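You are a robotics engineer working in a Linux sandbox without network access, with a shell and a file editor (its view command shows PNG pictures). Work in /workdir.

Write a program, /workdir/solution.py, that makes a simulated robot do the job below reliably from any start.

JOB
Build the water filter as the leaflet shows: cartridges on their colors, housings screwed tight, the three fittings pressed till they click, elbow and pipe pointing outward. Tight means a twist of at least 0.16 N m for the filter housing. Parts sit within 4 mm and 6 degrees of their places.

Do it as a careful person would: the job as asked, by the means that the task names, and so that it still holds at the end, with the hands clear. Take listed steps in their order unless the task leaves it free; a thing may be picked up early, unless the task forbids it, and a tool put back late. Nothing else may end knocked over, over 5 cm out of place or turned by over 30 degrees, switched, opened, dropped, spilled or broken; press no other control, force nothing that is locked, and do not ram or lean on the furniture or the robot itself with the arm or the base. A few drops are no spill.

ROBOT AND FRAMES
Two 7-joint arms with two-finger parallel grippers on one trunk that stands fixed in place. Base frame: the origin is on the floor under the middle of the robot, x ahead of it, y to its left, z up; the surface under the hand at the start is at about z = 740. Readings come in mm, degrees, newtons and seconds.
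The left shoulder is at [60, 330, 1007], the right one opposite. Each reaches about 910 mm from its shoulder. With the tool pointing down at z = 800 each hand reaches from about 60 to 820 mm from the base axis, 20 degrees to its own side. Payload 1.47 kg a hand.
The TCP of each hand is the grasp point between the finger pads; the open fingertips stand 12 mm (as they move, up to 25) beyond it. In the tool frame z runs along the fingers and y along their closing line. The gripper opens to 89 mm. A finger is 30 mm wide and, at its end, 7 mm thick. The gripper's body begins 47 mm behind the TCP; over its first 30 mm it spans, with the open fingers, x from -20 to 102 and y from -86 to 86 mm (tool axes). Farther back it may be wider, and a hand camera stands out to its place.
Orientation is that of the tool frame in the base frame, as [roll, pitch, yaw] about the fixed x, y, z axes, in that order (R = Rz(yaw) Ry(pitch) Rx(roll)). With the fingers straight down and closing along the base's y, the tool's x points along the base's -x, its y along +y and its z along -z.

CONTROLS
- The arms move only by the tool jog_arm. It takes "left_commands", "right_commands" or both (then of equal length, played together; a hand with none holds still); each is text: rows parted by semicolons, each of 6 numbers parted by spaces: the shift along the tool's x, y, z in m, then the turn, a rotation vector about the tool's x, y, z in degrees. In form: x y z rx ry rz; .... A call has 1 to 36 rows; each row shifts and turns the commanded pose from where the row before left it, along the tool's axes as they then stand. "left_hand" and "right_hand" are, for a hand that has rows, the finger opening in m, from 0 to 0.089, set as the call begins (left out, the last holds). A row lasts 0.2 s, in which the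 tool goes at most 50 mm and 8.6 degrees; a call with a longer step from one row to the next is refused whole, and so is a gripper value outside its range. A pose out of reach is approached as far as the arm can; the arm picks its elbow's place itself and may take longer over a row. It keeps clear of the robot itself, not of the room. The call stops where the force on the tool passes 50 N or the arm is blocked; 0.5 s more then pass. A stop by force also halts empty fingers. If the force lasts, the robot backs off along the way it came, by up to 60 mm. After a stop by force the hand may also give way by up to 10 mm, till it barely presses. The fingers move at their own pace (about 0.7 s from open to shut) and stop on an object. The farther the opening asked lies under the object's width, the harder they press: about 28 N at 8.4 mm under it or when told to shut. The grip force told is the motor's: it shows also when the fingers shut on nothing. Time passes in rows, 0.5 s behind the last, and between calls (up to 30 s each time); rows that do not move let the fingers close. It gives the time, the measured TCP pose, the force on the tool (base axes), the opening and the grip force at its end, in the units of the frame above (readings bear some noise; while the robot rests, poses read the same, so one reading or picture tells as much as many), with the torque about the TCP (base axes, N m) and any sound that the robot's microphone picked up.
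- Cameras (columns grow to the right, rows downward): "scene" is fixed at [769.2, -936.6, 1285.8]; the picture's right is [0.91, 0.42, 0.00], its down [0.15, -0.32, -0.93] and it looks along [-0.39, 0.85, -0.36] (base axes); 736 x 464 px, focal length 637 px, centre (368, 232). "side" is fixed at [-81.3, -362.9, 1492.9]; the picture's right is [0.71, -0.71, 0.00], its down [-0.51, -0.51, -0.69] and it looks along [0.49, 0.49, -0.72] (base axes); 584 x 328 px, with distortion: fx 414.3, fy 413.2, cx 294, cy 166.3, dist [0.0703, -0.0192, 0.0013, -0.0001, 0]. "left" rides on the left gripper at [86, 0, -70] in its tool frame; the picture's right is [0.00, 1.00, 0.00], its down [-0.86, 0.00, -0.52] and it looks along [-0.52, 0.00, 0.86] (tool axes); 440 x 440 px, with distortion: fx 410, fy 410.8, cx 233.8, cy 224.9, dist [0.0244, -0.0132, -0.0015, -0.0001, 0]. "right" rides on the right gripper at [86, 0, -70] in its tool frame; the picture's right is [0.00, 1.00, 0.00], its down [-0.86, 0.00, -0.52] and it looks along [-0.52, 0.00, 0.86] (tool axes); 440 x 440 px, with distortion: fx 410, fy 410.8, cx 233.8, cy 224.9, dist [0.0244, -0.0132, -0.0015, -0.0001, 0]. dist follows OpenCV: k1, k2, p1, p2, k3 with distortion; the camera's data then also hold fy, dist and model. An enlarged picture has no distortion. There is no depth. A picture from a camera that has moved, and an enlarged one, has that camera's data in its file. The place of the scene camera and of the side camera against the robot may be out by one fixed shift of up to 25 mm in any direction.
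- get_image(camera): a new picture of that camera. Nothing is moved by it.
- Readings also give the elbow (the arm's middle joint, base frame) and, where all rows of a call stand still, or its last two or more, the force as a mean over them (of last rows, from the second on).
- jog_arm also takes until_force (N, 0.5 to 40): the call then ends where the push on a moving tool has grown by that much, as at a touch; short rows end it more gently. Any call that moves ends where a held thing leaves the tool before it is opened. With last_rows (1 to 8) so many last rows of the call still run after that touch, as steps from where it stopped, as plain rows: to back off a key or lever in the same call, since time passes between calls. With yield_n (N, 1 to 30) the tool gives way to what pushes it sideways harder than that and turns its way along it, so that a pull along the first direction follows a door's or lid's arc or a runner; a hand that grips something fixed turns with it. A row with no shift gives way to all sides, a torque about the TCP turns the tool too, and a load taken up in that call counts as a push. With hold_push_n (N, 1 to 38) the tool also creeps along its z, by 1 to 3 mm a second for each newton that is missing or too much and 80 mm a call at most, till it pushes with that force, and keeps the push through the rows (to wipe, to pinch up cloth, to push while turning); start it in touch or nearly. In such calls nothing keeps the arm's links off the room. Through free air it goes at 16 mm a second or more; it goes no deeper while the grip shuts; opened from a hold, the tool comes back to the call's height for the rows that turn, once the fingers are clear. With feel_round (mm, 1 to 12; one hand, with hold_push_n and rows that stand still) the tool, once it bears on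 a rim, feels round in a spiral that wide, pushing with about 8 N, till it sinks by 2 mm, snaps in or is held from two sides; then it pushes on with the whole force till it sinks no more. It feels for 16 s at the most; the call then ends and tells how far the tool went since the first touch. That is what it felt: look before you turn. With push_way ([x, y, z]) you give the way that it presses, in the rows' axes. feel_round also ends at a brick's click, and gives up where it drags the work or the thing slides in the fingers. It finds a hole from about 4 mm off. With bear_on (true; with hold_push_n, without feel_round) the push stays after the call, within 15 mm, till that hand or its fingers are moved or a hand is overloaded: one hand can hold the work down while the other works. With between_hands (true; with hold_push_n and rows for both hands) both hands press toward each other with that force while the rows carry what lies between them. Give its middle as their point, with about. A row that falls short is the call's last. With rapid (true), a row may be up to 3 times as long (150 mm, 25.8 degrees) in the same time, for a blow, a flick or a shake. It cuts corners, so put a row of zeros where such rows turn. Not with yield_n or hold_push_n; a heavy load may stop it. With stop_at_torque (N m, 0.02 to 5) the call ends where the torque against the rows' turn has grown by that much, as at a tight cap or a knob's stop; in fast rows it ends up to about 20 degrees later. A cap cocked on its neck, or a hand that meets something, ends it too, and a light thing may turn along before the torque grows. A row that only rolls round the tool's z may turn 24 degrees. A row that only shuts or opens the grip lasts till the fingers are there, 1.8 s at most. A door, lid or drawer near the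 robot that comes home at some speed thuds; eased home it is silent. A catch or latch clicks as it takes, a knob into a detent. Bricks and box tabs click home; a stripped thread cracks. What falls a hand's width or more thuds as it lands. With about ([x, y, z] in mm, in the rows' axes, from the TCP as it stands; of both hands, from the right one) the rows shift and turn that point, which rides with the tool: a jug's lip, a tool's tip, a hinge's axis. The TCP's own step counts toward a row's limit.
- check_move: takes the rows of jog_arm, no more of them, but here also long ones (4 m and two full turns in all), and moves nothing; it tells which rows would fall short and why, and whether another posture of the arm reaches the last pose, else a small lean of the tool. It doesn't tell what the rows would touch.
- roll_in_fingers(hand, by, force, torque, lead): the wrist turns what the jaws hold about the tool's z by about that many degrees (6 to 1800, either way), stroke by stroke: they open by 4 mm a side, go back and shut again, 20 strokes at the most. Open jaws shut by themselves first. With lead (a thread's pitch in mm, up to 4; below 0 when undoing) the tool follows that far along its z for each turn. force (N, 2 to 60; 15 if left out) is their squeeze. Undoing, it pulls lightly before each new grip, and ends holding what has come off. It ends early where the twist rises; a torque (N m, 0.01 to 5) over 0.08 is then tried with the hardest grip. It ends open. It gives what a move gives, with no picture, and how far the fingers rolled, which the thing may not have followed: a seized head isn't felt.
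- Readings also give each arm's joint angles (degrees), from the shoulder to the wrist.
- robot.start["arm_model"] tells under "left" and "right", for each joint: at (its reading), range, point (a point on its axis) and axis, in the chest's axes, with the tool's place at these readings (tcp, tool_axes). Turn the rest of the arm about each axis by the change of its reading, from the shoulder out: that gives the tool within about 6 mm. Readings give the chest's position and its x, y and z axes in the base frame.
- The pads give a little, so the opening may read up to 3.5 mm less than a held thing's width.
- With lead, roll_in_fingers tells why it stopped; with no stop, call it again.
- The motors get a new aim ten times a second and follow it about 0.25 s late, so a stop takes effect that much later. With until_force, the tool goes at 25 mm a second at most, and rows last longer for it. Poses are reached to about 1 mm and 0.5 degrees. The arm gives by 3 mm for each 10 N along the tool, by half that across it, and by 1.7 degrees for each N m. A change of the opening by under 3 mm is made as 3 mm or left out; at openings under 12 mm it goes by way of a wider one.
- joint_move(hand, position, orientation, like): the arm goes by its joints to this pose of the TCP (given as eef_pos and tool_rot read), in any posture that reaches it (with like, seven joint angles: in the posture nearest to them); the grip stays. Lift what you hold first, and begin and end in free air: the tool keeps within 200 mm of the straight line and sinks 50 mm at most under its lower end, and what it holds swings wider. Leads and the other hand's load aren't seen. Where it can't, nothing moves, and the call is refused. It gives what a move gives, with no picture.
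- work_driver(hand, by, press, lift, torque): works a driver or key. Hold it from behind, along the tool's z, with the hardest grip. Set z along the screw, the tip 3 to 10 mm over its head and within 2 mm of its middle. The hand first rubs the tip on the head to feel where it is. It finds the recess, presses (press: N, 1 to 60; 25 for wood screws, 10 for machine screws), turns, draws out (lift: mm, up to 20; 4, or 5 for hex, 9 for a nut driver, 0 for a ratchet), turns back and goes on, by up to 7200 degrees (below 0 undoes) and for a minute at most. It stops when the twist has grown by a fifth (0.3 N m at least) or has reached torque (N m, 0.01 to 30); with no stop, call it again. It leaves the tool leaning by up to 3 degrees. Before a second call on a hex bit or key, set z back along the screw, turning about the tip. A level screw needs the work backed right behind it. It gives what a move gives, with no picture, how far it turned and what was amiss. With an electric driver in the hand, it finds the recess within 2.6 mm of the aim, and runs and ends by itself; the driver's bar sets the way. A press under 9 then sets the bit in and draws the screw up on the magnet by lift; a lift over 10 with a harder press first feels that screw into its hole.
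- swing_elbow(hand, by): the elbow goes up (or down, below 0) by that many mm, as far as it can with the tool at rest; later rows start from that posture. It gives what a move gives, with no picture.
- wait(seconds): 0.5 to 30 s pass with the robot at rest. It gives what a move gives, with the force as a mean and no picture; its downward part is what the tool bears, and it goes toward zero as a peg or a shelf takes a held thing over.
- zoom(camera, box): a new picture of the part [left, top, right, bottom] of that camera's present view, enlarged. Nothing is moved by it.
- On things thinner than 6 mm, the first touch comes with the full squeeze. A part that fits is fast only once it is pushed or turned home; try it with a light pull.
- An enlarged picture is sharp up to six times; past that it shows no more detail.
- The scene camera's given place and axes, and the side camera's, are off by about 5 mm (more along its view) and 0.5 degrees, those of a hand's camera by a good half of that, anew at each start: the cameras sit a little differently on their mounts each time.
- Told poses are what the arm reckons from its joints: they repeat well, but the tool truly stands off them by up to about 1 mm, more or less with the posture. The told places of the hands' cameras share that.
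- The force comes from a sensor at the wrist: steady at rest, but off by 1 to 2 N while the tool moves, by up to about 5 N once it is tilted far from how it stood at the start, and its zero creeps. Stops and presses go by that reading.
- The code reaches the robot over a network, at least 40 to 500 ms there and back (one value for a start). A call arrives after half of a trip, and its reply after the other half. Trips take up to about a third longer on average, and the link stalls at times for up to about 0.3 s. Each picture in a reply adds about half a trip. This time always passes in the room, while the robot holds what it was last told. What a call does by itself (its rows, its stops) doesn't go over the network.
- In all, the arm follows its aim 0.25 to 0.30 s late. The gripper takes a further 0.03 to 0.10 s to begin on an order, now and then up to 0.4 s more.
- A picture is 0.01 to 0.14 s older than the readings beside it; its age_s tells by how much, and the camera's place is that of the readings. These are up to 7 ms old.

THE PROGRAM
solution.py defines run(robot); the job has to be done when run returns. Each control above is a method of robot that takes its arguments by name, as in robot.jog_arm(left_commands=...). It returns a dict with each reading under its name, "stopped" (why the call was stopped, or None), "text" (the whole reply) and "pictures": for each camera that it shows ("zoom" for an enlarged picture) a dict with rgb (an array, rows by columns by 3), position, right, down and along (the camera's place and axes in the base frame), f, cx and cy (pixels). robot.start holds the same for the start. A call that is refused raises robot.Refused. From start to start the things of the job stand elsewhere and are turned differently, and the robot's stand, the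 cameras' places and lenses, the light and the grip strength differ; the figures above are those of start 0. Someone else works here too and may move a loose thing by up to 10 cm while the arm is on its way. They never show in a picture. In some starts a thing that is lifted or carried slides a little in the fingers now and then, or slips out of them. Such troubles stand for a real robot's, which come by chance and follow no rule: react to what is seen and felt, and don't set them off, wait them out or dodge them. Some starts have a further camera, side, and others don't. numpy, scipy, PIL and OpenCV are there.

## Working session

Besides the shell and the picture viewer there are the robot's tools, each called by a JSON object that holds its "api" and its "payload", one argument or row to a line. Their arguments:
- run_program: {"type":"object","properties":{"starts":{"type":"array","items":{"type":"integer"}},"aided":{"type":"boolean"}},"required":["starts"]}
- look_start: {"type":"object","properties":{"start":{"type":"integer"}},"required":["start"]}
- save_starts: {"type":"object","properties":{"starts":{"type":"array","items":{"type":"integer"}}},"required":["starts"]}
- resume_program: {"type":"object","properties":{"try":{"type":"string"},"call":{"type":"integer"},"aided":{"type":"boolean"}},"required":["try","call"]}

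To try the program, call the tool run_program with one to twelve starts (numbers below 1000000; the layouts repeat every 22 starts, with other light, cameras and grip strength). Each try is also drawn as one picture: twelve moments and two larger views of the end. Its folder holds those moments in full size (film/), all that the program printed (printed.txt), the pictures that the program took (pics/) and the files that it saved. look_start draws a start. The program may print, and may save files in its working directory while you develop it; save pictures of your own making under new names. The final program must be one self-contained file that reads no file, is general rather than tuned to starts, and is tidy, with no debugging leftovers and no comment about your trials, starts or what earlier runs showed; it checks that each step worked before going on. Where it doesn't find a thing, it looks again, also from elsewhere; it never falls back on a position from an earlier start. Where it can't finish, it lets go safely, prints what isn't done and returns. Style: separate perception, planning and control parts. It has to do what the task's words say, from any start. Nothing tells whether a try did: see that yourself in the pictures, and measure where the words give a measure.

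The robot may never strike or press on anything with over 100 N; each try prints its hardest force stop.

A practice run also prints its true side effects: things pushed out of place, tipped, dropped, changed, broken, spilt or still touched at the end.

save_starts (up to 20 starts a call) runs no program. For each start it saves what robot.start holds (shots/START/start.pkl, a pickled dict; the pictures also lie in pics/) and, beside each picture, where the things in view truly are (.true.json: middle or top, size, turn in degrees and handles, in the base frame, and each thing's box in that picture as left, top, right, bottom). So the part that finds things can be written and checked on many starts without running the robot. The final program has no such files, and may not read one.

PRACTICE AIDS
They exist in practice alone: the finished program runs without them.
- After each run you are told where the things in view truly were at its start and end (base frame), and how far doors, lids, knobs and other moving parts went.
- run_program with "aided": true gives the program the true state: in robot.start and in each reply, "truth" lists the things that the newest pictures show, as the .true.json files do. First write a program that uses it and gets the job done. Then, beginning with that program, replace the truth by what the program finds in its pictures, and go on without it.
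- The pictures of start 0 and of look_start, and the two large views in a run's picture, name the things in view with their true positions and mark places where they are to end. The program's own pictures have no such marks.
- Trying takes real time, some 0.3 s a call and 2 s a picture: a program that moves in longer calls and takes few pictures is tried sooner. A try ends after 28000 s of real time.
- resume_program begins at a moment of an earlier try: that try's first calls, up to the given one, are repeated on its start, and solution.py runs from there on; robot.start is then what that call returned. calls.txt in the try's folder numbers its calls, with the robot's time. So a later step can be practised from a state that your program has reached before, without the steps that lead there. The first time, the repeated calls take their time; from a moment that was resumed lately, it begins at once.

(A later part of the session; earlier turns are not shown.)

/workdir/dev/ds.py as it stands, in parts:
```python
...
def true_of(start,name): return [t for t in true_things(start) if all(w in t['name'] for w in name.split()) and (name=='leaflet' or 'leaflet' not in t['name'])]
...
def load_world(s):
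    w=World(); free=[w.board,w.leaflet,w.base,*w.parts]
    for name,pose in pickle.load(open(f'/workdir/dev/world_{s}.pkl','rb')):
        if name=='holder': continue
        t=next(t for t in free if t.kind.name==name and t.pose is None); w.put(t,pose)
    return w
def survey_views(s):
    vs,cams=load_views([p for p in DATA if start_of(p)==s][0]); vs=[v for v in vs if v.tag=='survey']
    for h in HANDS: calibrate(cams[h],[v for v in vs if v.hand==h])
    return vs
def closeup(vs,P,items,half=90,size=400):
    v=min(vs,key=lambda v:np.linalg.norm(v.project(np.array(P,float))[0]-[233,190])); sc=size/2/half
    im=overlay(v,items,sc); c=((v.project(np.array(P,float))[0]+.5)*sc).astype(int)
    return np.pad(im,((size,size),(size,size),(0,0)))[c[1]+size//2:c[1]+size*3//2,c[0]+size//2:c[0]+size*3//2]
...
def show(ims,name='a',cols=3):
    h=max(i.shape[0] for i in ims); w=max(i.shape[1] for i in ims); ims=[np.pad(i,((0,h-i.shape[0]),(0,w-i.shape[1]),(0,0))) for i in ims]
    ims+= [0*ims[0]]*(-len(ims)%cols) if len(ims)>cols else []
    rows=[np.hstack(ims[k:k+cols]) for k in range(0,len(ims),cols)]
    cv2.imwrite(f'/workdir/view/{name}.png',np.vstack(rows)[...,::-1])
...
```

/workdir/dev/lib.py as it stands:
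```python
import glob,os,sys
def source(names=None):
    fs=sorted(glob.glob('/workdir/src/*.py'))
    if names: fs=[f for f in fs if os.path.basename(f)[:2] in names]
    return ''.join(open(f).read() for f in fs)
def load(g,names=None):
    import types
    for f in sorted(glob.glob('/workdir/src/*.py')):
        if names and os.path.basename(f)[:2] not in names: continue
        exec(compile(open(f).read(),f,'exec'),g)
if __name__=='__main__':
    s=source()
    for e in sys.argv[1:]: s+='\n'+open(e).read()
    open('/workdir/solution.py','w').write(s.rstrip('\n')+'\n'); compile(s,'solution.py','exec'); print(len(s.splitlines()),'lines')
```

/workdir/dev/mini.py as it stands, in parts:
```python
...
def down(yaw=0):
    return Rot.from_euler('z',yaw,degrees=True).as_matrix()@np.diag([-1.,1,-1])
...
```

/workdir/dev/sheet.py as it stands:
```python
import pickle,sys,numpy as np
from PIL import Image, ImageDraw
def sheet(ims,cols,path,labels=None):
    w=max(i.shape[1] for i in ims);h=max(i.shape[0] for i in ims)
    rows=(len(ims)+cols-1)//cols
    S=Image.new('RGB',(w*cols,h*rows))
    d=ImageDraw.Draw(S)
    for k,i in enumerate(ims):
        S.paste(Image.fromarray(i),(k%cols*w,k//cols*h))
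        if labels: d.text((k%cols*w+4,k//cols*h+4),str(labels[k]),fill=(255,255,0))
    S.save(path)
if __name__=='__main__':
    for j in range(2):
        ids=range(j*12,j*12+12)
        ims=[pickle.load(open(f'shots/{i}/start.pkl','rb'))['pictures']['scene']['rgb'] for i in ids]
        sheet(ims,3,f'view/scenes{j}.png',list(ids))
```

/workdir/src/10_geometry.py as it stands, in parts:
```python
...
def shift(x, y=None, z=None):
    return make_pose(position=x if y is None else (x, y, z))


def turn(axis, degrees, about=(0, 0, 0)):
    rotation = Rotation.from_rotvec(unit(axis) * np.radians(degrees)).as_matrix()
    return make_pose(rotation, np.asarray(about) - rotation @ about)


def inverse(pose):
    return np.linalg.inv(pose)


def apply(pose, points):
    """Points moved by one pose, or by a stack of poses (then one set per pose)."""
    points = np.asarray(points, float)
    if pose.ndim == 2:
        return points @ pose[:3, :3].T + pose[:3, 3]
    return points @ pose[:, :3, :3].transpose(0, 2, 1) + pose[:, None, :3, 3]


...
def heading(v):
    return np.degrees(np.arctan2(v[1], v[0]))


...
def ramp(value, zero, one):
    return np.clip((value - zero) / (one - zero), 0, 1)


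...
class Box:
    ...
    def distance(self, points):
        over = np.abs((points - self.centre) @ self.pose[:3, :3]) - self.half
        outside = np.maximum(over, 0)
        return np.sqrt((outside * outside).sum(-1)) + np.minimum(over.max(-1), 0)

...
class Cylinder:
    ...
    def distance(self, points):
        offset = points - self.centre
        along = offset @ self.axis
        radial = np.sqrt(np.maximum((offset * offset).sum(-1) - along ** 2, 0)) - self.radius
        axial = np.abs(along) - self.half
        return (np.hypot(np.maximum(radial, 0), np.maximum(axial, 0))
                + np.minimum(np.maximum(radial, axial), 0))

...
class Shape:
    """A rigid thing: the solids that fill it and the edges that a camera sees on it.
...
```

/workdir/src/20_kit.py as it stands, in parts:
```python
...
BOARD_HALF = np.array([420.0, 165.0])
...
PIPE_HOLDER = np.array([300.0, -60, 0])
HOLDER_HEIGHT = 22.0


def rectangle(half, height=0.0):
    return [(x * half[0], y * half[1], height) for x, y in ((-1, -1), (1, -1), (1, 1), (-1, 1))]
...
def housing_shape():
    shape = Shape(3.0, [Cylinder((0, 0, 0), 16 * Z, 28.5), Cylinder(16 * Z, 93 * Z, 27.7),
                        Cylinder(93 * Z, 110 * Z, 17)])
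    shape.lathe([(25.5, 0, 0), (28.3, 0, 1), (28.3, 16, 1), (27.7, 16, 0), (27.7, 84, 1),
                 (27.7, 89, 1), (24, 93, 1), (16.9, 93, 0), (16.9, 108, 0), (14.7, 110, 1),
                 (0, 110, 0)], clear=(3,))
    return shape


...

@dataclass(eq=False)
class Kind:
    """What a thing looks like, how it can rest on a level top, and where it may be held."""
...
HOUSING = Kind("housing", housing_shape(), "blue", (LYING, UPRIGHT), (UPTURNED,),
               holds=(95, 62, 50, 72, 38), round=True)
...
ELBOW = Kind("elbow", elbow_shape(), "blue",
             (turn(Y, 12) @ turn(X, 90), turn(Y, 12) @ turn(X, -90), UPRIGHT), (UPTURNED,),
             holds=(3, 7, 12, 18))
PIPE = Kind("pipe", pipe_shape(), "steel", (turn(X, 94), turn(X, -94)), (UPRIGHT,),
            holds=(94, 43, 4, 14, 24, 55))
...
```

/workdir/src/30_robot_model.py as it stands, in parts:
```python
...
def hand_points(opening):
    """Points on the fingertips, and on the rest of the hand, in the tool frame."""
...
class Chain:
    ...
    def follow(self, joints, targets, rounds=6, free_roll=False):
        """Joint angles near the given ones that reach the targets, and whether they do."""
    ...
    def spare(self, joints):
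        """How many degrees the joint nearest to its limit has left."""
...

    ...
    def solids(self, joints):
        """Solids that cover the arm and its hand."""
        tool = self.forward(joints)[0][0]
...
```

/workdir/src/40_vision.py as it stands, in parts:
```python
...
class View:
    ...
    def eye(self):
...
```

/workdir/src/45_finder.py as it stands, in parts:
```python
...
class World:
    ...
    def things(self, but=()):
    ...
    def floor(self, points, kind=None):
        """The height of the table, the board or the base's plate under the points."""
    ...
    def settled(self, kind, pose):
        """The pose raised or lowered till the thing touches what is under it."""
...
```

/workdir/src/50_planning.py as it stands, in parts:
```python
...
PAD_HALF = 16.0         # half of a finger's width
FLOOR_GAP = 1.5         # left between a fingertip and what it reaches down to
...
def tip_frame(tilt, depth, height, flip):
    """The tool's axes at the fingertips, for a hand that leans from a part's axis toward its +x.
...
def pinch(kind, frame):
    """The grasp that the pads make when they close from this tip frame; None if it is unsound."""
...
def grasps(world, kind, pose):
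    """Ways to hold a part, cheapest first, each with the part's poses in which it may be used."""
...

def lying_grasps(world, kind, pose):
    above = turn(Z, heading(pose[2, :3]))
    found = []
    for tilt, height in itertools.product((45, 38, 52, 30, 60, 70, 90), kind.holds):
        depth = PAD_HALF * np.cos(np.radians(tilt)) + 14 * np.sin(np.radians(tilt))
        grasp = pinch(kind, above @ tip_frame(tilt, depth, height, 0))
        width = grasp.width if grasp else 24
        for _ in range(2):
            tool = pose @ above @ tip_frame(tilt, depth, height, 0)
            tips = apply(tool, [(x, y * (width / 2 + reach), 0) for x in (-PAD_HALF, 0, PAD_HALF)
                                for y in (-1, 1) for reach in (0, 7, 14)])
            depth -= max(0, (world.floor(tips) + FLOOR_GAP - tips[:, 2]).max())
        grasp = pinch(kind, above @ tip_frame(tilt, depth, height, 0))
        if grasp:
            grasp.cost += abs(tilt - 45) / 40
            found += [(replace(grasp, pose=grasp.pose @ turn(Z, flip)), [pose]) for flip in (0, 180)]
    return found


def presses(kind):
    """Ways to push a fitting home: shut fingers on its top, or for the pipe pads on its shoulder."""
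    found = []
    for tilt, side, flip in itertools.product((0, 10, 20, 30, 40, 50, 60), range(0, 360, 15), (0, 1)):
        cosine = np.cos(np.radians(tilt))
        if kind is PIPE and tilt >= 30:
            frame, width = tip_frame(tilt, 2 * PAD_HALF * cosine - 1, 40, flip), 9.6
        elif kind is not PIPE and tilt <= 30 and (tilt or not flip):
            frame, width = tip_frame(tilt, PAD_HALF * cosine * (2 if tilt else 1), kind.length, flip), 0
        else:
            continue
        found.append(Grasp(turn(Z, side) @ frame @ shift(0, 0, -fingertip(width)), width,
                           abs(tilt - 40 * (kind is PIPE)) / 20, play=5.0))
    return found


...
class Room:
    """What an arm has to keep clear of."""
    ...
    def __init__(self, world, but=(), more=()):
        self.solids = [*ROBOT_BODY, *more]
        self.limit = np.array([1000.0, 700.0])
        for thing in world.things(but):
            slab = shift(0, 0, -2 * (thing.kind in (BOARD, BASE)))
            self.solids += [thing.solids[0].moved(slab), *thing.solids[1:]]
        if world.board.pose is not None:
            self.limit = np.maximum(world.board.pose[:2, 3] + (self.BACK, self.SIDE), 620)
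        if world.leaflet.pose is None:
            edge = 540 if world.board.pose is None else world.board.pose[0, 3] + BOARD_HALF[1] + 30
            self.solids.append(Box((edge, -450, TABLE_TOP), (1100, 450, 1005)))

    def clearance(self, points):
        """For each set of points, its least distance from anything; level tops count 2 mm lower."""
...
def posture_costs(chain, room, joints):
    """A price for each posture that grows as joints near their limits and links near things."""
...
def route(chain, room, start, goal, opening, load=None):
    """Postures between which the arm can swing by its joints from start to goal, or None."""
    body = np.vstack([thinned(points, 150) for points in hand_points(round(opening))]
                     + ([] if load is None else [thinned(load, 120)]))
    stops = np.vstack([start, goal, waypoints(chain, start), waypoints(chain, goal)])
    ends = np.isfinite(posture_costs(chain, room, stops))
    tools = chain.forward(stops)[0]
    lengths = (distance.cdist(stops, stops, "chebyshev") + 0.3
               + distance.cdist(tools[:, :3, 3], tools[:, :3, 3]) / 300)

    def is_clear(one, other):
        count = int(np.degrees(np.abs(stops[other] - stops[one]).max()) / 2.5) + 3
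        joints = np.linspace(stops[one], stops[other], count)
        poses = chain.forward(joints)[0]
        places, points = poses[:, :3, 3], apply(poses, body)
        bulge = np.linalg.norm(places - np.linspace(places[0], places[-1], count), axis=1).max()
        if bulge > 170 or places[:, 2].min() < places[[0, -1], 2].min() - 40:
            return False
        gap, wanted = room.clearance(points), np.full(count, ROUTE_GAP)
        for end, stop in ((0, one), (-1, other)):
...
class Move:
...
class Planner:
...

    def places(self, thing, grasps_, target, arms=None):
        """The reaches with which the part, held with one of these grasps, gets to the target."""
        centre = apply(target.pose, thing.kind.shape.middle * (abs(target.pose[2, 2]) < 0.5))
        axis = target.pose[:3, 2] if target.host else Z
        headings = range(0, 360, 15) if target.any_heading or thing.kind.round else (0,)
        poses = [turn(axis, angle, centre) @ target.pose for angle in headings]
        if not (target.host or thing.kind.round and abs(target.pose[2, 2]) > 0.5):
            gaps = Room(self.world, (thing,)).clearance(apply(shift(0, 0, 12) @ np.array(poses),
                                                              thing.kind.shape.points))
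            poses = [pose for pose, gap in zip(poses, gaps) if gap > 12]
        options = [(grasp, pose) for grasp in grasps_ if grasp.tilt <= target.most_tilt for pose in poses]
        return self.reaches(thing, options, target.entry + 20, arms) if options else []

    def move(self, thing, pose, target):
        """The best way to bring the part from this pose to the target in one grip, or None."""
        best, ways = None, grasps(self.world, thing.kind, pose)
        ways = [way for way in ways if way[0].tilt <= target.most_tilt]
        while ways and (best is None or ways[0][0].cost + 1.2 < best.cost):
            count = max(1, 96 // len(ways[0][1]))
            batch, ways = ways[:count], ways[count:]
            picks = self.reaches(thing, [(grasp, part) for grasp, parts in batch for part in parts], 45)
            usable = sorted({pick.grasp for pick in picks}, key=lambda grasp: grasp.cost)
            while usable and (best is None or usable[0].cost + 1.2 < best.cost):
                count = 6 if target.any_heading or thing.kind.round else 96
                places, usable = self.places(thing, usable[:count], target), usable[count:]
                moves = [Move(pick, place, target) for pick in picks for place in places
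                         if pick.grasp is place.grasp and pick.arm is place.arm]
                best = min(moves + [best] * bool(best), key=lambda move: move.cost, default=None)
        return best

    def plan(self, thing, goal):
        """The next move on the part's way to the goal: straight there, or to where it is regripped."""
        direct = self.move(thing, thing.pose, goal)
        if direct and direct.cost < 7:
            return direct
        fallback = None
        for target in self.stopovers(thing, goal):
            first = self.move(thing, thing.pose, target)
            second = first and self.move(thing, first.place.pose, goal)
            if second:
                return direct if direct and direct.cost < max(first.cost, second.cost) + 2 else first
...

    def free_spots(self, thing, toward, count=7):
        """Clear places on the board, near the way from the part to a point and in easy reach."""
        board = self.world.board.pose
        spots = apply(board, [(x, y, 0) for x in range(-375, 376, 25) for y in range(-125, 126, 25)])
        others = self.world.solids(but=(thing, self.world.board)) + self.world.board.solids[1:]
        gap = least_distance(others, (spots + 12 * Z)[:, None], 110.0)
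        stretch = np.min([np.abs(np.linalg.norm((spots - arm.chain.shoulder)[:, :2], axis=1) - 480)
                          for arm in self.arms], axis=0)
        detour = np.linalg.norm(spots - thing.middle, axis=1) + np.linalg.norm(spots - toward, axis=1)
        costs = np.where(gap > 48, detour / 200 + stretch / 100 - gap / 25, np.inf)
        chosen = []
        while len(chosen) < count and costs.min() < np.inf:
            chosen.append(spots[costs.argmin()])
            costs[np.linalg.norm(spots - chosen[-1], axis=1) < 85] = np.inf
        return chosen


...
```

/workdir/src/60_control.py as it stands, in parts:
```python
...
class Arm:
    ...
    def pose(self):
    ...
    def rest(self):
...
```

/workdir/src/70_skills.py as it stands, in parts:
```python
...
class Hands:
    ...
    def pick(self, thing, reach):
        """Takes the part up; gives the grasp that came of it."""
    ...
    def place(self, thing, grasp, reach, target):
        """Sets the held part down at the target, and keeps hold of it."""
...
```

```bash
cd /workdir
python3 dev/lib.py dev/debug.py; cat dev/ds.py | cut -c1-260; cat dev/t_plan.py dev/t_det.py | cut -c1-260; grep -h SETBACK runs/010_start*/printed.txt | cut -c1-200
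```

```text
2071 lines
import sys; sys.path.insert(0,'/workdir/dev'); import lib,pickle,json,glob,time; lib.load(globals())
from sheet import sheet
np.set_printoptions(precision=1, suppress=True, linewidth=170); cv2.setNumThreads(1)
def load_views(path):
    cams={h:Camera() for h in HANDS}; out=[]
    for tag,h,d in pickle.load(open(path,'rb')):
        if 'lens' in d:
            pic=dict(rgb=d['rgb'],f=d['focal'][0],fy=d['focal'][1],cx=d['centre'][0]+.5,cy=d['centre'][1]+.5,dist=d['lens'])
        else: pic=d['picture']
        v=View(pic,cams[h],d['tool'],d['opening']); v.tag=tag; v.hand=h
        out.append(v)
    return out,cams
def overlay(v,items,scale=1.5,gamma=0.8):
    im=cv2.resize((255*(v.rgb/255.)**gamma).astype('u1'),None,fx=scale,fy=scale,interpolation=cv2.INTER_CUBIC)
    for k,(shape,pose) in enumerate(items):
        p,_=shape.edges(apply(inverse(pose),v.eye)); p=apply(pose,p); p=p[v.shows(p)]
        for u in (v.project(p)[0]+.5)*scale-.5: cv2.circle(im,tuple(int(round(x*8)) for x in u),6,[(255,0,255),(0,255,255),(255,255,0)][k%3],-1,cv2.LINE_AA,3)
    return im
def rect(v,o,ex,ey,ur,vr,s,g=5):
    u=np.arange(*ur,1/s); w=np.arange(*vr,1/s); U,V=np.meshgrid(u,w)
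    im=cv2.remap(v.rgb,v.project(np.array(o)+U[...,None]*np.array(ex)+V[...,None]*np.array(ey))[0].astype('f4'),None,cv2.INTER_CUBIC)
    im=(255*(im/255.)**0.7).astype('u1')
    for a in range(-600,600,g):
        x=int(round((a-u[0])*s))
        if a%(2*g)==0: cv2.putText(im,str(a),(x-10,12),0,0.38,(255,255,0)); cv2.putText(im,str(a),(0,int((a-w[0])*s)+3),0,0.38,(255,255,0))
        for b in range(-600,600,g): cv2.circle(im,(x,int(round((b-w[0])*s))),1,(255,0,0),-1)
    return im
def true_things(start):
    out=[]
    for s in (start%22,start%22+22):
        for f in glob.glob(f'/workdir/shots/{s}/pics/*.true.json'):
            for t in json.load(open(f))['things']:
                if not any(o['name']==t['name'] and np.linalg.norm(np.subtract(o['centre'],t['centre']))<10 for o in out): out.append(t)
    return out
def true_of(start,name): return [t for t in true_things(start) if all(w in t['name'] for w in name.split()) and (name=='leaflet' or 'leaflet' not in t['name'])]
DATA=sorted(glob.glob('/workdir/runs/009_start*/shots.pkl'))+sorted(glob.glob('/workdir/runs/008_start*/shots.pkl'))
def start_of(path): return int(path.split('start')[-1].split('/')[0])
def pmap(f,items):
    import multiprocessing as mp
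    with mp.get_context('fork').Pool(2) as p:
        for r in p.imap(f,items): yield r
KINDS={k.name:k for k in [BOARD,LEAFLET,BASE,*PARTS]}
def load_world(s):
    w=World(); free=[w.board,w.leaflet,w.base,*w.parts]
    for name,pose in pickle.load(open(f'/workdir/dev/world_{s}.pkl','rb')):
        if name=='holder': continue
        t=next(t for t in free if t.kind.name==name and t.pose is None); w.put(t,pose)
    return w
def survey_views(s):
    vs,cams=load_views([p for p in DATA if start_of(p)==s][0]); vs=[v for v in vs if v.tag=='survey']
    for h in HANDS: calibrate(cams[h],[v for v in vs if v.hand==h])
    return vs
def closeup(vs,P,items,half=90,size=400):
    v=min(vs,key=lambda v:np.linalg.norm(v.project(np.array(P,float))[0]-[233,190])); sc=size/2/half
    im=overlay(v,items,sc); c=((v.project(np.array(P,float))[0]+.5)*sc).astype(int)
    return np.pad(im,((size,size),(size,size),(0,0)))[c[1]+size//2:c[1]+size*3//2,c[0]+size//2:c[0]+size*3//2]
def load_shots(run):
    out=[]
    for d in pickle.load(open(f'/workdir/runs/{run}/shots.pkl','rb')):
        cam=Camera(); cam.correction=d['correction']; cam.grey=d['grey']
        v=View(dict(rgb=cv2.imdecode(d['rgb'],1),f=d['focal'],cx=d['centre'][0]+.5,cy=d['centre'][1]+.5),cam,d['tool'],d['opening'])
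        v.n,v.tag,v.hand,v.truth,v.state=d['n'],d['tag'],d['hand'],d['truth'],d['world']; out.append(v)
    for h in HANDS:
        last=[v for v in out if v.hand==h][-1].camera
        for v in out:
            if v.hand==h and not v.camera.correction[:3,3].any(): v.camera=last
    return out
def shot(vs,n): return min(vs,key=lambda v:abs(v.n-n))
def world_of(v):
    w=World()
    for t,(name,pose,seat) in zip((w.board,w.holder,w.leaflet,w.base,*w.parts),v.state): t.pose,t.seat=pose,seat
    return w
def show(ims,name='a',cols=3):
    h=max(i.shape[0] for i in ims); w=max(i.shape[1] for i in ims); ims=[np.pad(i,((0,h-i.shape[0]),(0,w-i.shape[1]),(0,0))) for i in ims]
    ims+= [0*ims[0]]*(-len(ims)%cols) if len(ims)>cols else []
    rows=[np.hstack(ims[k:k+cols]) for k in range(0,len(ims),cols)]
    cv2.imwrite(f'/workdir/view/{name}.png',np.vstack(rows)[...,::-1])
def labelled(v,items=None,scale=1.0,text=''):
    w=world_of(v); im=overlay(v,[(t.kind.shape,t.pose) for t in w.things()] if items is None else items,scale)
    cv2.putText(im,f'{v.n} {v.tag} {text}',(4,14),0,.45,(255,255,255),1,cv2.LINE_AA); return im
import os; os.environ['OMP_NUM_THREADS']=os.environ['OPENBLAS_NUM_THREADS']='1'
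exec(open('/workdir/dev/ds.py').read())
class FakeArm:
    def __init__(s,hand,st):
        chest=make_pose(np.array(st["chest axes"]).T,st["chest position"]); s.hand=hand; s.chain=Chain(st['arm_model'][hand],chest)
        side=1 if hand=='left' else -1
        s.parking=s.chain.postures((shift(290,side*440,1120)@turn(Z,180+side*25)@FINGERS_DOWN)[None])[0][0]; s.joints=s.parking
st=pickle.load(open('/workdir/shots/0/start.pkl','rb'))
HT=float(os.environ.get('HT',20))
def goals(w):
    B=w.base.pose; g=[]
    for s in SOCKETS: g.append((RISER,Target(B@shift(s-RISER_DEPTH*Z),28,w.base)))
    for s,c in zip(SOCKETS,('white','black','orange')): g.append((CARTRIDGES[c],Target(B@shift(s),52,w.base)))
    for s in SOCKETS: g.append((HOUSING,Target(B@shift(s+6*Z),75,w.base,most_tilt=HT)))
    g+=[(KNOB,Target(B@shift(PINS['knob']),13,w.base)),(ELBOW,Target(B@shift(PINS['elbow'])@turn(Z,180),13,w.base)),(PIPE,Target(B@shift(PINS['pipe']),13,w.base))]
    return g
def sim(w,name):
    arms=[FakeArm(h,st) for h in HANDS]; P=Planner(w,arms); done=[]; line=f'{name}: '; t0=time.time()
    for kind,goal in goals(w):
        cands=[p for p in w.parts if p.kind is kind and p not in done]
        for step in range(4):
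            t1=time.time()
            for th in cands:
                m=P.plan(th,goal)
                if m: break
            if not m: line+=f'{kind.name[:3]}:NONE '; th.pose=goal.pose; done.append(th); break
            cands=[th]; arm=m.pick.arm; ch=arm.chain
            if P.active not in (None,arm): P.active.joints=P.active.parking
            P.active=arm; r=''
            q=ch.follow(m.pick.joints,(m.pick.tool@shift(0,0,-APPROACH))[None])[0][0]
            a=route(ch,P.room(arm),arm.joints,q,m.pick.grasp.opening)
            q0=ch.follow(m.pick.joints,(shift(0,0,45)@m.pick.tool)[None])[0][0]; q1=ch.follow(m.place.joints,(shift(0,0,m.target.entry+20)@m.place.tool)[None])[0][0]
            b=route(ch,P.room(arm,(th,)),q0,q1,m.pick.grasp.width,apply(inverse(m.pick.grasp.pose),kind.shape.points))
            arm.joints=ch.follow(m.place.joints,(m.place.tool@shift(0,0,-APPROACH))[None])[0][0]
            th.pose=m.place.pose
            tag='' if m.target is goal else '>'+('H' if m.target.host is w.holder else 'P' if m.target.host else 'S' if th.pose[2,2]>.5 else 'L')
            line+=f'{kind.name[:3]}{tag}{arm.hand[0].upper()}{m.pick.grasp.tilt:.0f}c{m.cost:.0f}{"" if a is not None and b is not None else "[NOROUTE]"}{f"({time.time()-t1:.0f}s)" if time.time()-t1>5 else ""} '
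            if m.target is goal: done.append(th); break
        else: line+='LOOP '; th.pose=goal.pose; done.append(th)
        if kind in (KNOB,ELBOW,PIPE):
            rs=P.reaches(th,[(g,th.pose) for g in presses(kind)],0,touching=True)
            b=min(rs,key=lambda r:r.cost+r.grasp.cost,default=None); line+=f'press{b.grasp.tilt:.0f}c{b.cost:.0f} ' if b else 'press:NONE '
    return line+f't={time.time()-t0:.0f}'
def one(s): return sim(load_world(s),s)
if __name__=='__main__':
    for l in pmap(one,[int(a) for a in sys.argv[1:]] or [start_of(p) for p in DATA if start_of(p) not in (22,23,25)]): print(l,flush=True)
import os; os.environ['OMP_NUM_THREADS']=os.environ['OPENBLAS_NUM_THREADS']='1'
exec(open('/workdir/dev/ds.py').read())
def one(path):
    s=start_of(path); vs,cams=load_views(path); vs=[v for v in vs if v.tag=='survey']; t0=time.time()
    for h in HANDS: calibrate(cams[h],[v for v in vs if v.hand==h])
    w=World(); line=f'{s}: '
    def do(th,search):
        nonlocal line
        t1=time.time(); r,pose=detect(w,th,vs,search); th.pose=pose
        tr=true_of(s,th.kind.name); ref=th.middle if th.kind is not LEAFLET else apply(pose,[0,96,0])
        e=min([np.linalg.norm((ref-t['centre'])[:2 if th.kind not in PARTS else 3]) for t in tr] or [-1])
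        line+=f'{th.kind.name[:3]} {r:.2f}/{e:.0f}{"!!" if e>5 else ""} ' if (r<.55 or e>5) else ''
        T.append(round(time.time()-t1,1))
    T=[]
    do(w.board,Search(np.array([250,-200]),np.array([750,350]),10,np.arange(-100,-79,2)))
    do(w.leaflet,Search(w.board.pose[:3,3]+[185,-500,0],w.board.pose[:3,3]+[450,400,0],4,np.arange(-130,-49,3)))
    b=w.board.pose[:3,3]; S=Search(b+[-195,-560,0],b+[400,560,0])
    do(w.base,Search(S.low,S.high,6,np.arange(0,360,6)))
    for p in w.parts: do(p,S)
    line+='null: '
    for k in dict.fromkeys(PARTS):
        k.rare_rests=(); r,pose=detect(w,Thing(k),vs,S); line+='' if r<.3 else f'{k.name[:3]} {r:.2f}{apply(pose,k.shape.middle).round()} '
    pickle.dump([(t.kind.name,t.pose) for t in w.things()],open(f'/workdir/dev/world_{s}.pkl','wb'))
    return line+f' t={time.time()-t0:.0f}'
sel=[p for p in DATA if len(sys.argv)<2 or str(start_of(p)) in sys.argv[1:]]
for l in pmap(one,sel): print(l,flush=True)
[339|821] SETBACK the pipe lies otherwise than planned for
[352|839] SETBACK the pipe lies otherwise than planned for
[365|857] SETBACK the pipe lies otherwise than planned for
[378|875] SETBACK the pipe lies otherwise than planned for
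[397|902] SETBACK joint_move was refused: it found no way there; nothing moved
[176|446] SETBACK joint_move was refused: it found no way there; nothing moved
[189|472] SETBACK the housing isn't where it was (0.21)
[202|496] SETBACK the housing isn't where it was (0.20)
[241|588] SETBACK the housing isn't where it was (0.09)
[254|613] SETBACK the housing lies otherwise than planned for
[293|703] SETBACK the housing isn't where it was (0.09)
[306|726] SETBACK the housing lies otherwise than planned for
[319|752] SETBACK the housing isn't where it was (0.18)
[347|800] SETBACK the housing isn't where it was (0.22)
[499|1150] SETBACK joint_move was refused: it found no way there; nothing moved
[517|1182] SETBACK joint_move was refused: it found no way there; nothing moved
[535|1212] SETBACK joint_move was refused: it found no way there; nothing moved
[556|1251] SETBACK the holder isn't where it was (0.00)
[646|1423] SETBACK joint_move was refused: it found no way there; nothing moved
[711|1549] SETBACK the pipe lies otherwise than planned for
[203|478] SETBACK joint_move was refused: it found no way there; nothing moved
[221|506] SETBACK joint_move was refused: it found no way there; nothing moved
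[239|533] SETBACK joint_move was refused: it found no way there; nothing moved
[257|560] SETBACK joint_move was refused: it found no way there; nothing moved
[275|590] SETBACK joint_move was refused: it found no way there; nothing moved
[421|931] SETBACK the pipe lies otherwise than planned for
[442|968] SETBACK the holder isn't where it was (0.00)
[481|1040] SETBACK the pipe isn't where it was (0.25)
[520|1112] SETBACK the pipe isn't where it was (0.32)
[559|1186] SETBACK the pipe isn't where it was (0.27)
[598|1258] SETBACK the pipe isn't where it was (0.28)
```

```bash
cd /workdir && cat > /tmp/a.py <<'E'
exec(open('/workdir/dev/ds.py').read())
w=load_world(24); vs=survey_views(24)
el=[p for p in w.parts if p.kind is ELBOW][0]
print(el.pose.round(2), apply(inverse(w.board.pose),el.middle), true_of(24,'elbow'))
print(w.board.pose.round(2), w.base.pose.round(2))
for t in w.things(): print(t.kind.name,t.middle)
show([closeup(vs,el.middle,[(t.kind.shape,t.pose) for t in w.things()],70,500),closeup(vs,el.middle,[],70,500)])
for g,_ in grasps(w,ELBOW,el.pose)[:30]: print(g.tilt,g.width,g.cost,g.play,g.pose[:3,3])
E
python3 /tmp/a.py; cat shots/2/pics/*left*.true.json | head -c 1500
```

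```text
[[  0.5  -0.1  -0.8 308.9]
 [  0.8  -0.2   0.6 212.1]
 [ -0.2  -1.   -0.  751.9]
 [  0.    0.    0.    1. ]] [-227.3 -182.9   -2.6] [{'name': 'inlet elbow', 'centre': [303.0, 231.0, 750.0], 'size': [47.0, 24.0, 34.0], 'yaw': -123.0, 'tilt': 90, 'foot_top_z': [733.0, 766.0], 'box': [173, 195, 190, 210]}]
[[  0.    1.   -0.  484.9]
 [ -1.    0.    0.    4.4]
 [  0.    0.    1.  752. ]
 [  0.    0.    0.    1. ]] [[  0.    1.    0.  454.2]
 [ -1.    0.   -0.    4. ]
 [ -0.   -0.    1.  784. ]
 [  0.    0.    0.    1. ]]
board [484.9   4.4 754. ]
holder [ 426.4 -295.9  763. ]
leaflet [808.6  59.7 872.6]
base [454.3   4.1 774.5]
housing [606.3 315.8 780.4]
housing [619.3  62.8 780.4]
housing [ 495.3 -399.2  780.7]
riser [ 595.6 -201.7  786. ]
riser [ 524.4 -201.8  786. ]
riser [ 454.8 -202.2  786. ]
knob [302.8 -79.1 752. ]
elbow [301.  230.9 749.4]
orange cartridge [331.1 -11.  792. ]
black cartridge [327.5 112.7 792. ]
white cartridge [596.5 -71.1 792. ]
pipe [ 639.3 -256.3  760.9]
45.00000000000001 47.15365308394173 0.31245215749384764 7.0 [  7.8 -19.2  30.6]
45.00000000000001 47.15365308394173 0.31245215749384764 7.0 [  7.8 -19.2  30.6]
38.000000000000014 47.15365308394173 0.4187265041059963 7.0 [  7.9 -18.4  31. ]
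38.000000000000014 47.15365308394173 0.4187265041059963 7.0 [  7.9 -18.4  31. ]
52.0 47.15365308394173 0.45813198351376566 7.0 [  7.7 -19.6  29.8]
52.0 47.15365308394173 0.45813198351376566 7.0 [  7.7 -19.6  29.8]
29.999999999999993 47.15365308394173 0.5186201972488271 7.0 [  8.2 -17.   30.9]
29.999999999999993 47.15365308394173 0.5186201972488271 7.0 [  8.2 -17.   30.9]
59.999999999999986 47.15365308394173 0.5186201972488272 7.0 [  7.7 -19.5  28.4]
59.999999999999986 47.15365308394173 0.5186201972488272 7.0 [  7.7 -19.5  28.4]
38.000000000000014 47.15365308394173 0.6309813155426869 7.0 [  7.9 -18.4  35. ]
38.000000000000014 47.15365308394173 0.6309813155426869 7.0 [  7.9 -18.4  35. ]
45.00000000000001 47.15365308394173 0.6445706518724386 7.0 [  7.8 -19.2  34.6]
45.00000000000001 47.15365308394173 0.6445706518724386 7.0 [  7.8 -19.2  34.6]
29.999999999999993 47.15365308394173 0.7206523946347798 7.0 [  8.2 -17.   34.9]
29.999999999999993 47.15365308394173 0.7206523946347798 7.0 [  8.2 -17.   34.9]
70.0 47.15365308394173 0.7686201972488271 7.0 [  7.6 -19.8  25.9]
70.0 47.15365308394173 0.7686201972488271 7.0 [  7.6 -19.8  25.9]
89.99999999999999 47.15365308394173 1.7046197563658851 7.0 [  8.7 -14.7  34. ]
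89.99999999999999 47.15365308394173 1.7046197563658851 7.0 [  8.7 -14.7  34. ]
45.00000000000001 47.15365308394173 1.8124521574938477 3.5 [  7.8 -19.2  30.6]
45.00000000000001 47.15365308394173 1.8124521574938477 3.5 [  7.8 -19.2  30.6]
38.000000000000014 47.15365308394173 1.9187265041059964 3.5 [  7.9 -18.4  31. ]
38.000000000000014 47.15365308394173 1.9187265041059964 3.5 [  7.9 -18.4  31. ]
52.0 47.15365308394173 1.9581319835137656 3.5 [  7.7 -19.6  29.8]
52.0 47.15365308394173 1.9581319835137656 3.5 [  7.7 -19.6  29.8]
29.999999999999993 47.15365308394173 2.0186201972488274 3.5 [  8.2 -17.   30.9]
29.999999999999993 47.15365308394173 2.0186201972488274 3.5 [  8.2 -17.   30.9]
59.999999999999986 47.15365308394173 2.0186201972488274 3.5 [  7.7 -19.5  28.4]
59.999999999999986 47.15365308394173 2.0186201972488274 3.5 [  7.7 -19.5  28.4]
{"time_s": 0.0, "things": [{"name": "water filter base", "centre": [455.0, 5.0, 774.0], "size": [280.0, 140.0, 45.0], "yaw": -90.0, "tilt": 0, "foot_top_z": [752.0, 797.0], "box": [4, 77, 310, 217]}, {"name": "riser tube", "centre": [595.0, -200.0, 786.0], "size": [14.0, 14.0, 68.0], "yaw": -90.0, "tilt": 0, "foot_top_z": [752.0, 820.0], "box": [-2, 256, 12, 280]}, {"name": "white sediment cartridge", "centre": [597.0, -70.0, 792.0], "size": [40.0, 38.0, 80.0], "yaw": 10.0, "tilt": 0, "foot_top_z": [752.0, 832.0], "box": [81, 242, 134, 311]}, {"name": "riser tube", "centre": [525.0, -200.0, 786.0], "size": [14.0, 14.0, 68.0], "yaw": -90.0, "tilt": 0, "foot_top_z": [752.0, 820.0]}, {"name": "black carbon cartridge", "centre": [329.0, 113.0, 792.0], "size": [40.0, 38.0, 80.0], "yaw": -34.0, "tilt": 0, "foot_top_z": [752.0, 832.0], "box": [254, -12, 312, 50]}, {"name": "riser tube", "centre": [455.0, -200.0, 786.0], "size": [14.0, 14.0, 68.0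], "yaw": -90.0, "tilt": 0, "foot_top_z": [752.0, 820.0]}, {"name": "orange mineral cartridge", "centre": [331.0, -11.0, 792.0], "size": [40.0, 38.0, 80.0], "yaw": -19.0, "tilt": 0, "foot_top_z": [752.0, 832.0], "box": [92, -11, 162, 52]}, {"name": "filter housing", "centre": [607.0, 316.0, 780.0], "size": [58.0, 57.0, 110.0], "yaw": 7.0, "tilt": 90, "foot_top_z": [752.0, 809.0], "box": [383, 248, 469, 302]}, {"name": "filter housing", "centre": [621.0, 63.0, 780.0], "size": [58.0, 57.0, 110.0], "yaw": 173.0, "tilt": 90, "foot_top_z": [752.0,
```

View /workdir/view/a.png

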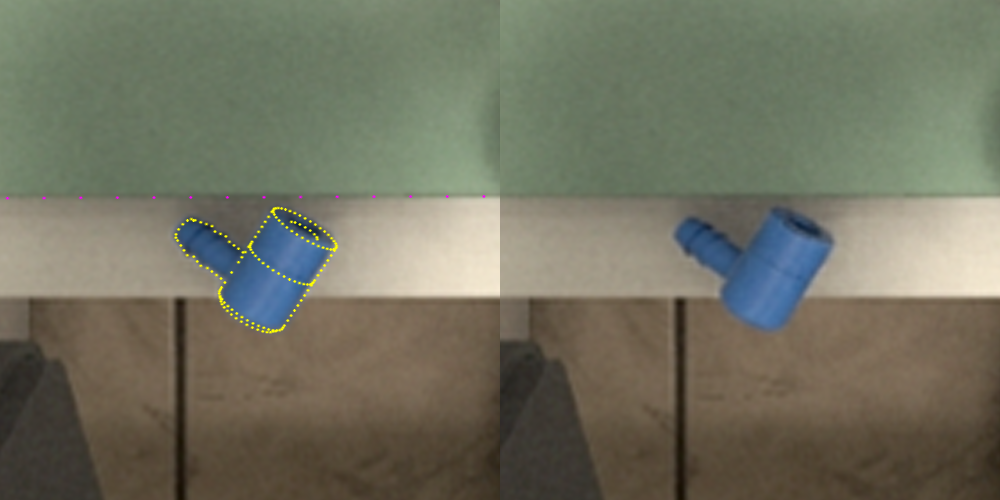

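```bash
cd /workdir && cp -r src /tmp/src_v1 && python3 - <<'E'
import re
def sub(path,old,new,count=1):
    s=open(path).read(); assert old in s,(path,old[:60]); open(path,'w').write(s.replace(old,new,count))
# ---- kit
sub('src/20_kit.py','''    shape = Shape(3.0, [Cylinder((0, 0, 0), 16 * Z, 28.5), Cylinder(16 * Z, 93 * Z, 27.7),
                        Cylinder(93 * Z, 110 * Z, 17)])''','''    shape = Shape(3.0, [Cylinder((0, 0, 0), 93 * Z, 28.6), Cylinder(93 * Z, 110 * Z, 17)])''')
sub('src/20_kit.py','''HOLDER_HEIGHT = 22.0
''','''HOLDER_HEIGHT = 22.0
THREAD_LEAD = 2.1                   # mm a turn
THREAD_LENGTH = 6.3
''')
# ---- planning
p='src/50_planning.py'
s=open(p).read()
a=s.index('def lying_grasps'); b=s.index('def presses')
s=s[:a]+'''def lying_grasps(world, kind, pose):
    """Grasps across a lying part, and as a last resort from end to end."""
    above = turn(Z, heading(pose[2, :3]))
    ways = [(tilt, height, np.eye(4), abs(tilt - 45) / 40)
            for tilt in (45, 38, 52, 30, 60, 70, 90) for height in kind.holds]
    ways += [(90, kind.length / 2 - PAD_HALF, turn(Z, 90) @ shift(aside, 0, 0), 2 + abs(aside) / 10)
             for aside in (0, 9, -9)]
    found = []
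    for tilt, height, twist, price in ways:
        depth = PAD_HALF * np.cos(np.radians(tilt)) + 14 * np.sin(np.radians(tilt))
        grasp = pinch(kind, above @ tip_frame(tilt, depth, height, 0) @ twist)
        width, middle = (grasp.width, grasp.pose[:3, 3]) if grasp else (24, np.zeros(3))
        for _ in range(2):
            frame = above @ tip_frame(tilt, depth, height, 0) @ twist
            centred = pose @ frame @ shift(0, apply(inverse(frame), middle)[1], 0)
            tips = apply(centred, [(x, y * (width / 2 + reach), 0) for x in (-PAD_HALF, 0, PAD_HALF)
                                   for y in (-1, 1) for reach in (0, 7, 14)])
            depth -= max(0, (world.floor(tips) + FLOOR_GAP - tips[:, 2]).max())
        grasp = pinch(kind, above @ tip_frame(tilt, depth, height, 0) @ twist)
        if grasp:
            grasp.cost += price
            found += [(replace(grasp, pose=grasp.pose @ turn(Z, flip)), [pose]) for flip in (0, 180)]
    return found


'''+s[b:]
a=s.index('@dataclass(eq=False)\nclass Target'); b=s.index('@dataclass(eq=False)\nclass Reach')
s=s[:a]+'''LIFT = 45.0             # a part is raised this far before it travels
HOVER = 20.0            # and comes to a halt this far over what it goes into


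@dataclass(eq=False)
class Target:
    """Where a part is to be set down."""
    pose: np.ndarray
    entry: float = 0.0          # how deep it goes into or over something on the base
    slack: float = 6.0          # how far short of the pose it may come to rest
    overshoot: float = 6.0      # how far past the pose the hand feels for the bottom
    any_heading: bool = False


'''+s[b:]
s=s.replace('''        self.limit = np.array([1000.0, 700.0])
''','''        self.limit, self.table_edge = np.array([1000.0, 700.0]), 0.0
''')
s=s.replace('''            self.limit = np.maximum(world.board.pose[:2, 3] + (self.BACK, self.SIDE), 620)
''','''            self.limit = np.maximum(world.board.pose[:2, 3] + (self.BACK, self.SIDE), 620)
            self.table_edge = world.board.pose[0, 3] - BOARD_HALF[1]
''')
s=s.replace('''               + distance.cdist(tools[:, :3, 3], tools[:, :3, 3]) / 300)
''','''               + distance.cdist(tools[:, :3, 3], tools[:, :3, 3]) / 300)
    if load is not None:
        lengths += 3 * ramp(tools[:, 0, 3], room.table_edge + 60, room.table_edge)
''')
a=s.index('    def places(self'); b=s.index('    def free_spots')
s=s[:a]+'''    def places(self, thing, grasps_, target, arms=None):
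        """The reaches with which the part, held with one of these grasps, gets to the target."""
        shape = thing.kind.shape
        centre = apply(target.pose, shape.middle * (abs(target.pose[2, 2]) < 0.5))
        headings = range(0, 360, 15) if target.any_heading or thing.kind.round else (0,)
        poses = np.array([turn(Z, angle, centre) @ target.pose for angle in headings])
        if target.any_heading:
            poses = poses[self.stands_free(thing, poses, target.entry)]
        options = [(grasp, pose) for grasp in grasps_ for pose in poses]
        return self.reaches(thing, options, target.entry + HOVER, arms) if options else []

    def stands_free(self, thing, poses, entry):
        """For each pose, whether the part keeps clear of all but what it stands on."""
        points = apply(poses, thing.kind.shape.points)
        points[..., 2] = np.maximum(points[..., 2], points[..., 2].min() + entry + 12)
        return Room(self.world, (thing,)).clearance(points) > 10

    def move(self, thing, pose, target):
        """The best way to bring the part from this pose to the target in one grip, or None."""
        best, ways = None, grasps(self.world, thing.kind, pose)
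        while ways and (best is None or ways[0][0].cost + 1.2 < best.cost):
            count = max(1, 96 // len(ways[0][1]))
            batch, ways = ways[:count], ways[count:]
            picks = self.reaches(thing, [(grasp, part) for grasp, parts in batch for part in parts], LIFT)
            usable = sorted({pick.grasp for pick in picks}, key=lambda grasp: grasp.cost)
            while usable and (best is None or usable[0].cost + 1.2 < best.cost):
                count = 6 if target.any_heading or thing.kind.round else 96
                places, usable = self.places(thing, usable[:count], target), usable[count:]
                moves = [Move(pick, place, target) for pick in picks for place in places
                         if pick.grasp is place.grasp and pick.arm is place.arm]
                best = min(moves + [best] * bool(best), key=lambda move: move.cost, default=None)
        return best

    def plan(self, thing, goal):
        """The next move on the part's way to the goal: straight there, or to where it is regripped."""
        direct = self.arrival(thing, thing.pose, goal)
        if direct and direct.cost < FAIR_COST:
            return direct
        fallback = None
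        for target in self.stopovers(thing, goal.pose[:3, 3]):
            first = self.move(thing, thing.pose, target)
            second = first and self.arrival(thing, first.place.pose, goal)
            if second:
                return direct if direct and direct.cost < max(first.cost, second.cost) + 2 else first
            fallback = fallback or first
        return direct or fallback

    def arrival(self, thing, pose, goal):
        """The best move to the goal; a fitting may get there askew, as it can be turned on its pin."""
        move = self.move(thing, pose, goal)
        if thing.kind.round or move and move.cost < FAIR_COST - 2:
            return move
        askew = self.move(thing, pose, replace(goal, any_heading=True))
        return askew if askew and (move is None or askew.cost + 2 < move.cost) else move

    def stopovers(self, thing, toward):
        """Places on the board where the part may be set down, standing ones first."""
        kind, spots = thing.kind, self.free_spots(thing, toward)
        poses = [shift(spot) for spot in spots if kind is not PIPE]
        poses += [self.world.settled(kind, shift(spot - apply(rest, kind.shape.middle)) @ rest)
                  for spot in spots[:4] for rest in kind.rests if abs(rest[2, 2]) < 0.5]
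        return [Target(pose, any_heading=True) for pose in poses]

    def pressing(self, thing):
        """The best reach for pushing a fitting home, or None."""
        reaches = self.reaches(thing, [(grasp, thing.pose) for grasp in presses(thing.kind)], 0, touching=True)
        return min(reaches, key=lambda reach: reach.cost + reach.grasp.cost, default=None)

    def turning(self, thing, angle):
        """The reach from which a mounted part is best turned about its axis, and how far (at most
        by the angle, anticlockwise from above); None if no hand can do it."""
        widest = 2 * thing.kind.shape.solids[0].radius
        ways = [way for way in grasps(self.world, thing.kind, thing.pose)
                if thing.kind is not HOUSING or way[0].width > 0.9 * widest]
        best = np.inf, None
        while ways and ways[0][0].cost + 1.2 < best[0]:
            count = max(1, 96 // len(ways[0][1]))
            batch, ways = ways[:count], ways[count:]
            reaches = self.reaches(thing, [(grasp, part) for grasp, parts in batch for part in parts], 0)
            for reach, free in zip(reaches, self.sweeps(thing, reaches, angle)):
                cost = reach.cost + reach.grasp.cost + 4 * (1 - free / angle)
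                if abs(free) >= min(abs(angle), 25) and cost < best[0]:
                    best = cost, (reach, free)
        return best[1]

    def sweeps(self, thing, reaches, angle):
        """For each reach, how much of this turn about the part's axis the open hand can make."""
        free, hands_room = np.zeros(len(reaches)), Room(self.world, (thing,))
        for arm in self.arms:
            going = np.flatnonzero([reach.arm is arm for reach in reaches])
            joints, room = np.array([reaches[k].joints for k in going]), self.room(arm, (thing,))
            for part in np.linspace(0, angle, int(np.ceil(abs(angle) / 10)) + 1)[1:]:
                if not len(going):
                    break
                tools = np.array([turn(Z, part, thing.pose[:3, 3]) @ reaches[k].tool for k in going])
                joints, fine = arm.chain.follow(joints, tools)
                fine &= np.isfinite(posture_costs(arm.chain, room, joints)) & (arm.chain.spare(joints) > 8)
                for opening in {reaches[k].grasp.opening for k in going}:
                    alike = np.array([reaches[k].grasp.opening == opening for k in going])
                    for points, least in zip(hand_points(opening), (3.0, 6.0)):
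                        fine[alike] &= hands_room.clearance(apply(tools[alike], points)) > least
                going, joints = going[fine], joints[fine]
                free[going] = part
        return free

'''+s[b:]
s=s.replace('''HOVER = 20.0            # and comes to a halt this far over what it goes into
''','''HOVER = 20.0            # and comes to a halt this far over what it goes into
FAIR_COST = 7.0         # a move that costs less needs no second thought
''')
open(p,'w').write(s)
E
grep -n "host\|most_tilt" src/50_planning.py
```

```text
(no output)
```

```bash
cd /workdir && diff -rq /tmp/src_v1 src; grep -n "def \|^class " src/50_planning.py | tr '\n' ';' | cut -c1-2500; echo; grep -n "THREAD\|28.6" src/20_kit.py; python3 dev/lib.py dev/debug.py
```

```text
Files /tmp/src_v1/20_kit.py and src/20_kit.py differ
Files /tmp/src_v1/50_planning.py and src/50_planning.py differ
11:class Grasp:;18:    def opening(self):;22:    def tilt(self):;26:def tip_frame(tilt, depth, height, flip):;37:def skin(kind):;41:def pinch(kind, frame):;60:def grasps(world, kind, pose):;79:def standing_grasps(kind, pose, top):;94:def lying_grasps(world, kind, pose):;119:def presses(kind):;144:class Room:;150:    def __init__(self, world, but=(), more=()):;163:    def clearance(self, points):;169:def least_distance(solids, points, sight):;180:def posture_costs(chain, room, joints):;195:def solve_postures(chain, room, tools, also):;221:def route(chain, room, start, goal, opening, load=None):;233:    def is_clear(one, other):;265:def waypoints(chain, joints):;290:class Target:;300:class Reach:;309:    def tool(self):;312:    def posture(self, tool):;318:class Move:;324:    def cost(self):;330:class Planner:;333:    def __init__(self, world, arms):;338:    def room(self, arm, but=(), parked=True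):;342:    def lookout(self, point, reach, slant, azimuths):;355:    def reaches(self, thing, options, lift, arms=None, touching=False):;373:    def hand_costs(self, thing, options, lift, touching=False):;393:    def places(self, thing, grasps_, target, arms=None):;404:    def stands_free(self, thing, poses, entry):;410:    def move(self, thing, pose, target):;426:    def plan(self, thing, goal):;440:    def arrival(self, thing, pose, goal):;448:    def stopovers(self, thing, toward):;456:    def pressing(self, thing):;461:    def turning(self, thing, angle):;478:    def sweeps(self, thing, reaches, angle):;498:    def free_spots(self, thing, toward, count=7):;515:def fits_round(kind, grasp, touching):;

26:THREAD_LEAD = 2.1                   # mm a turn
27:THREAD_LENGTH = 6.3
93:    shape = Shape(3.0, [Cylinder((0, 0, 0), 93 * Z, 28.6), Cylinder(93 * Z, 110 * Z, 17)])
2133 lines
```

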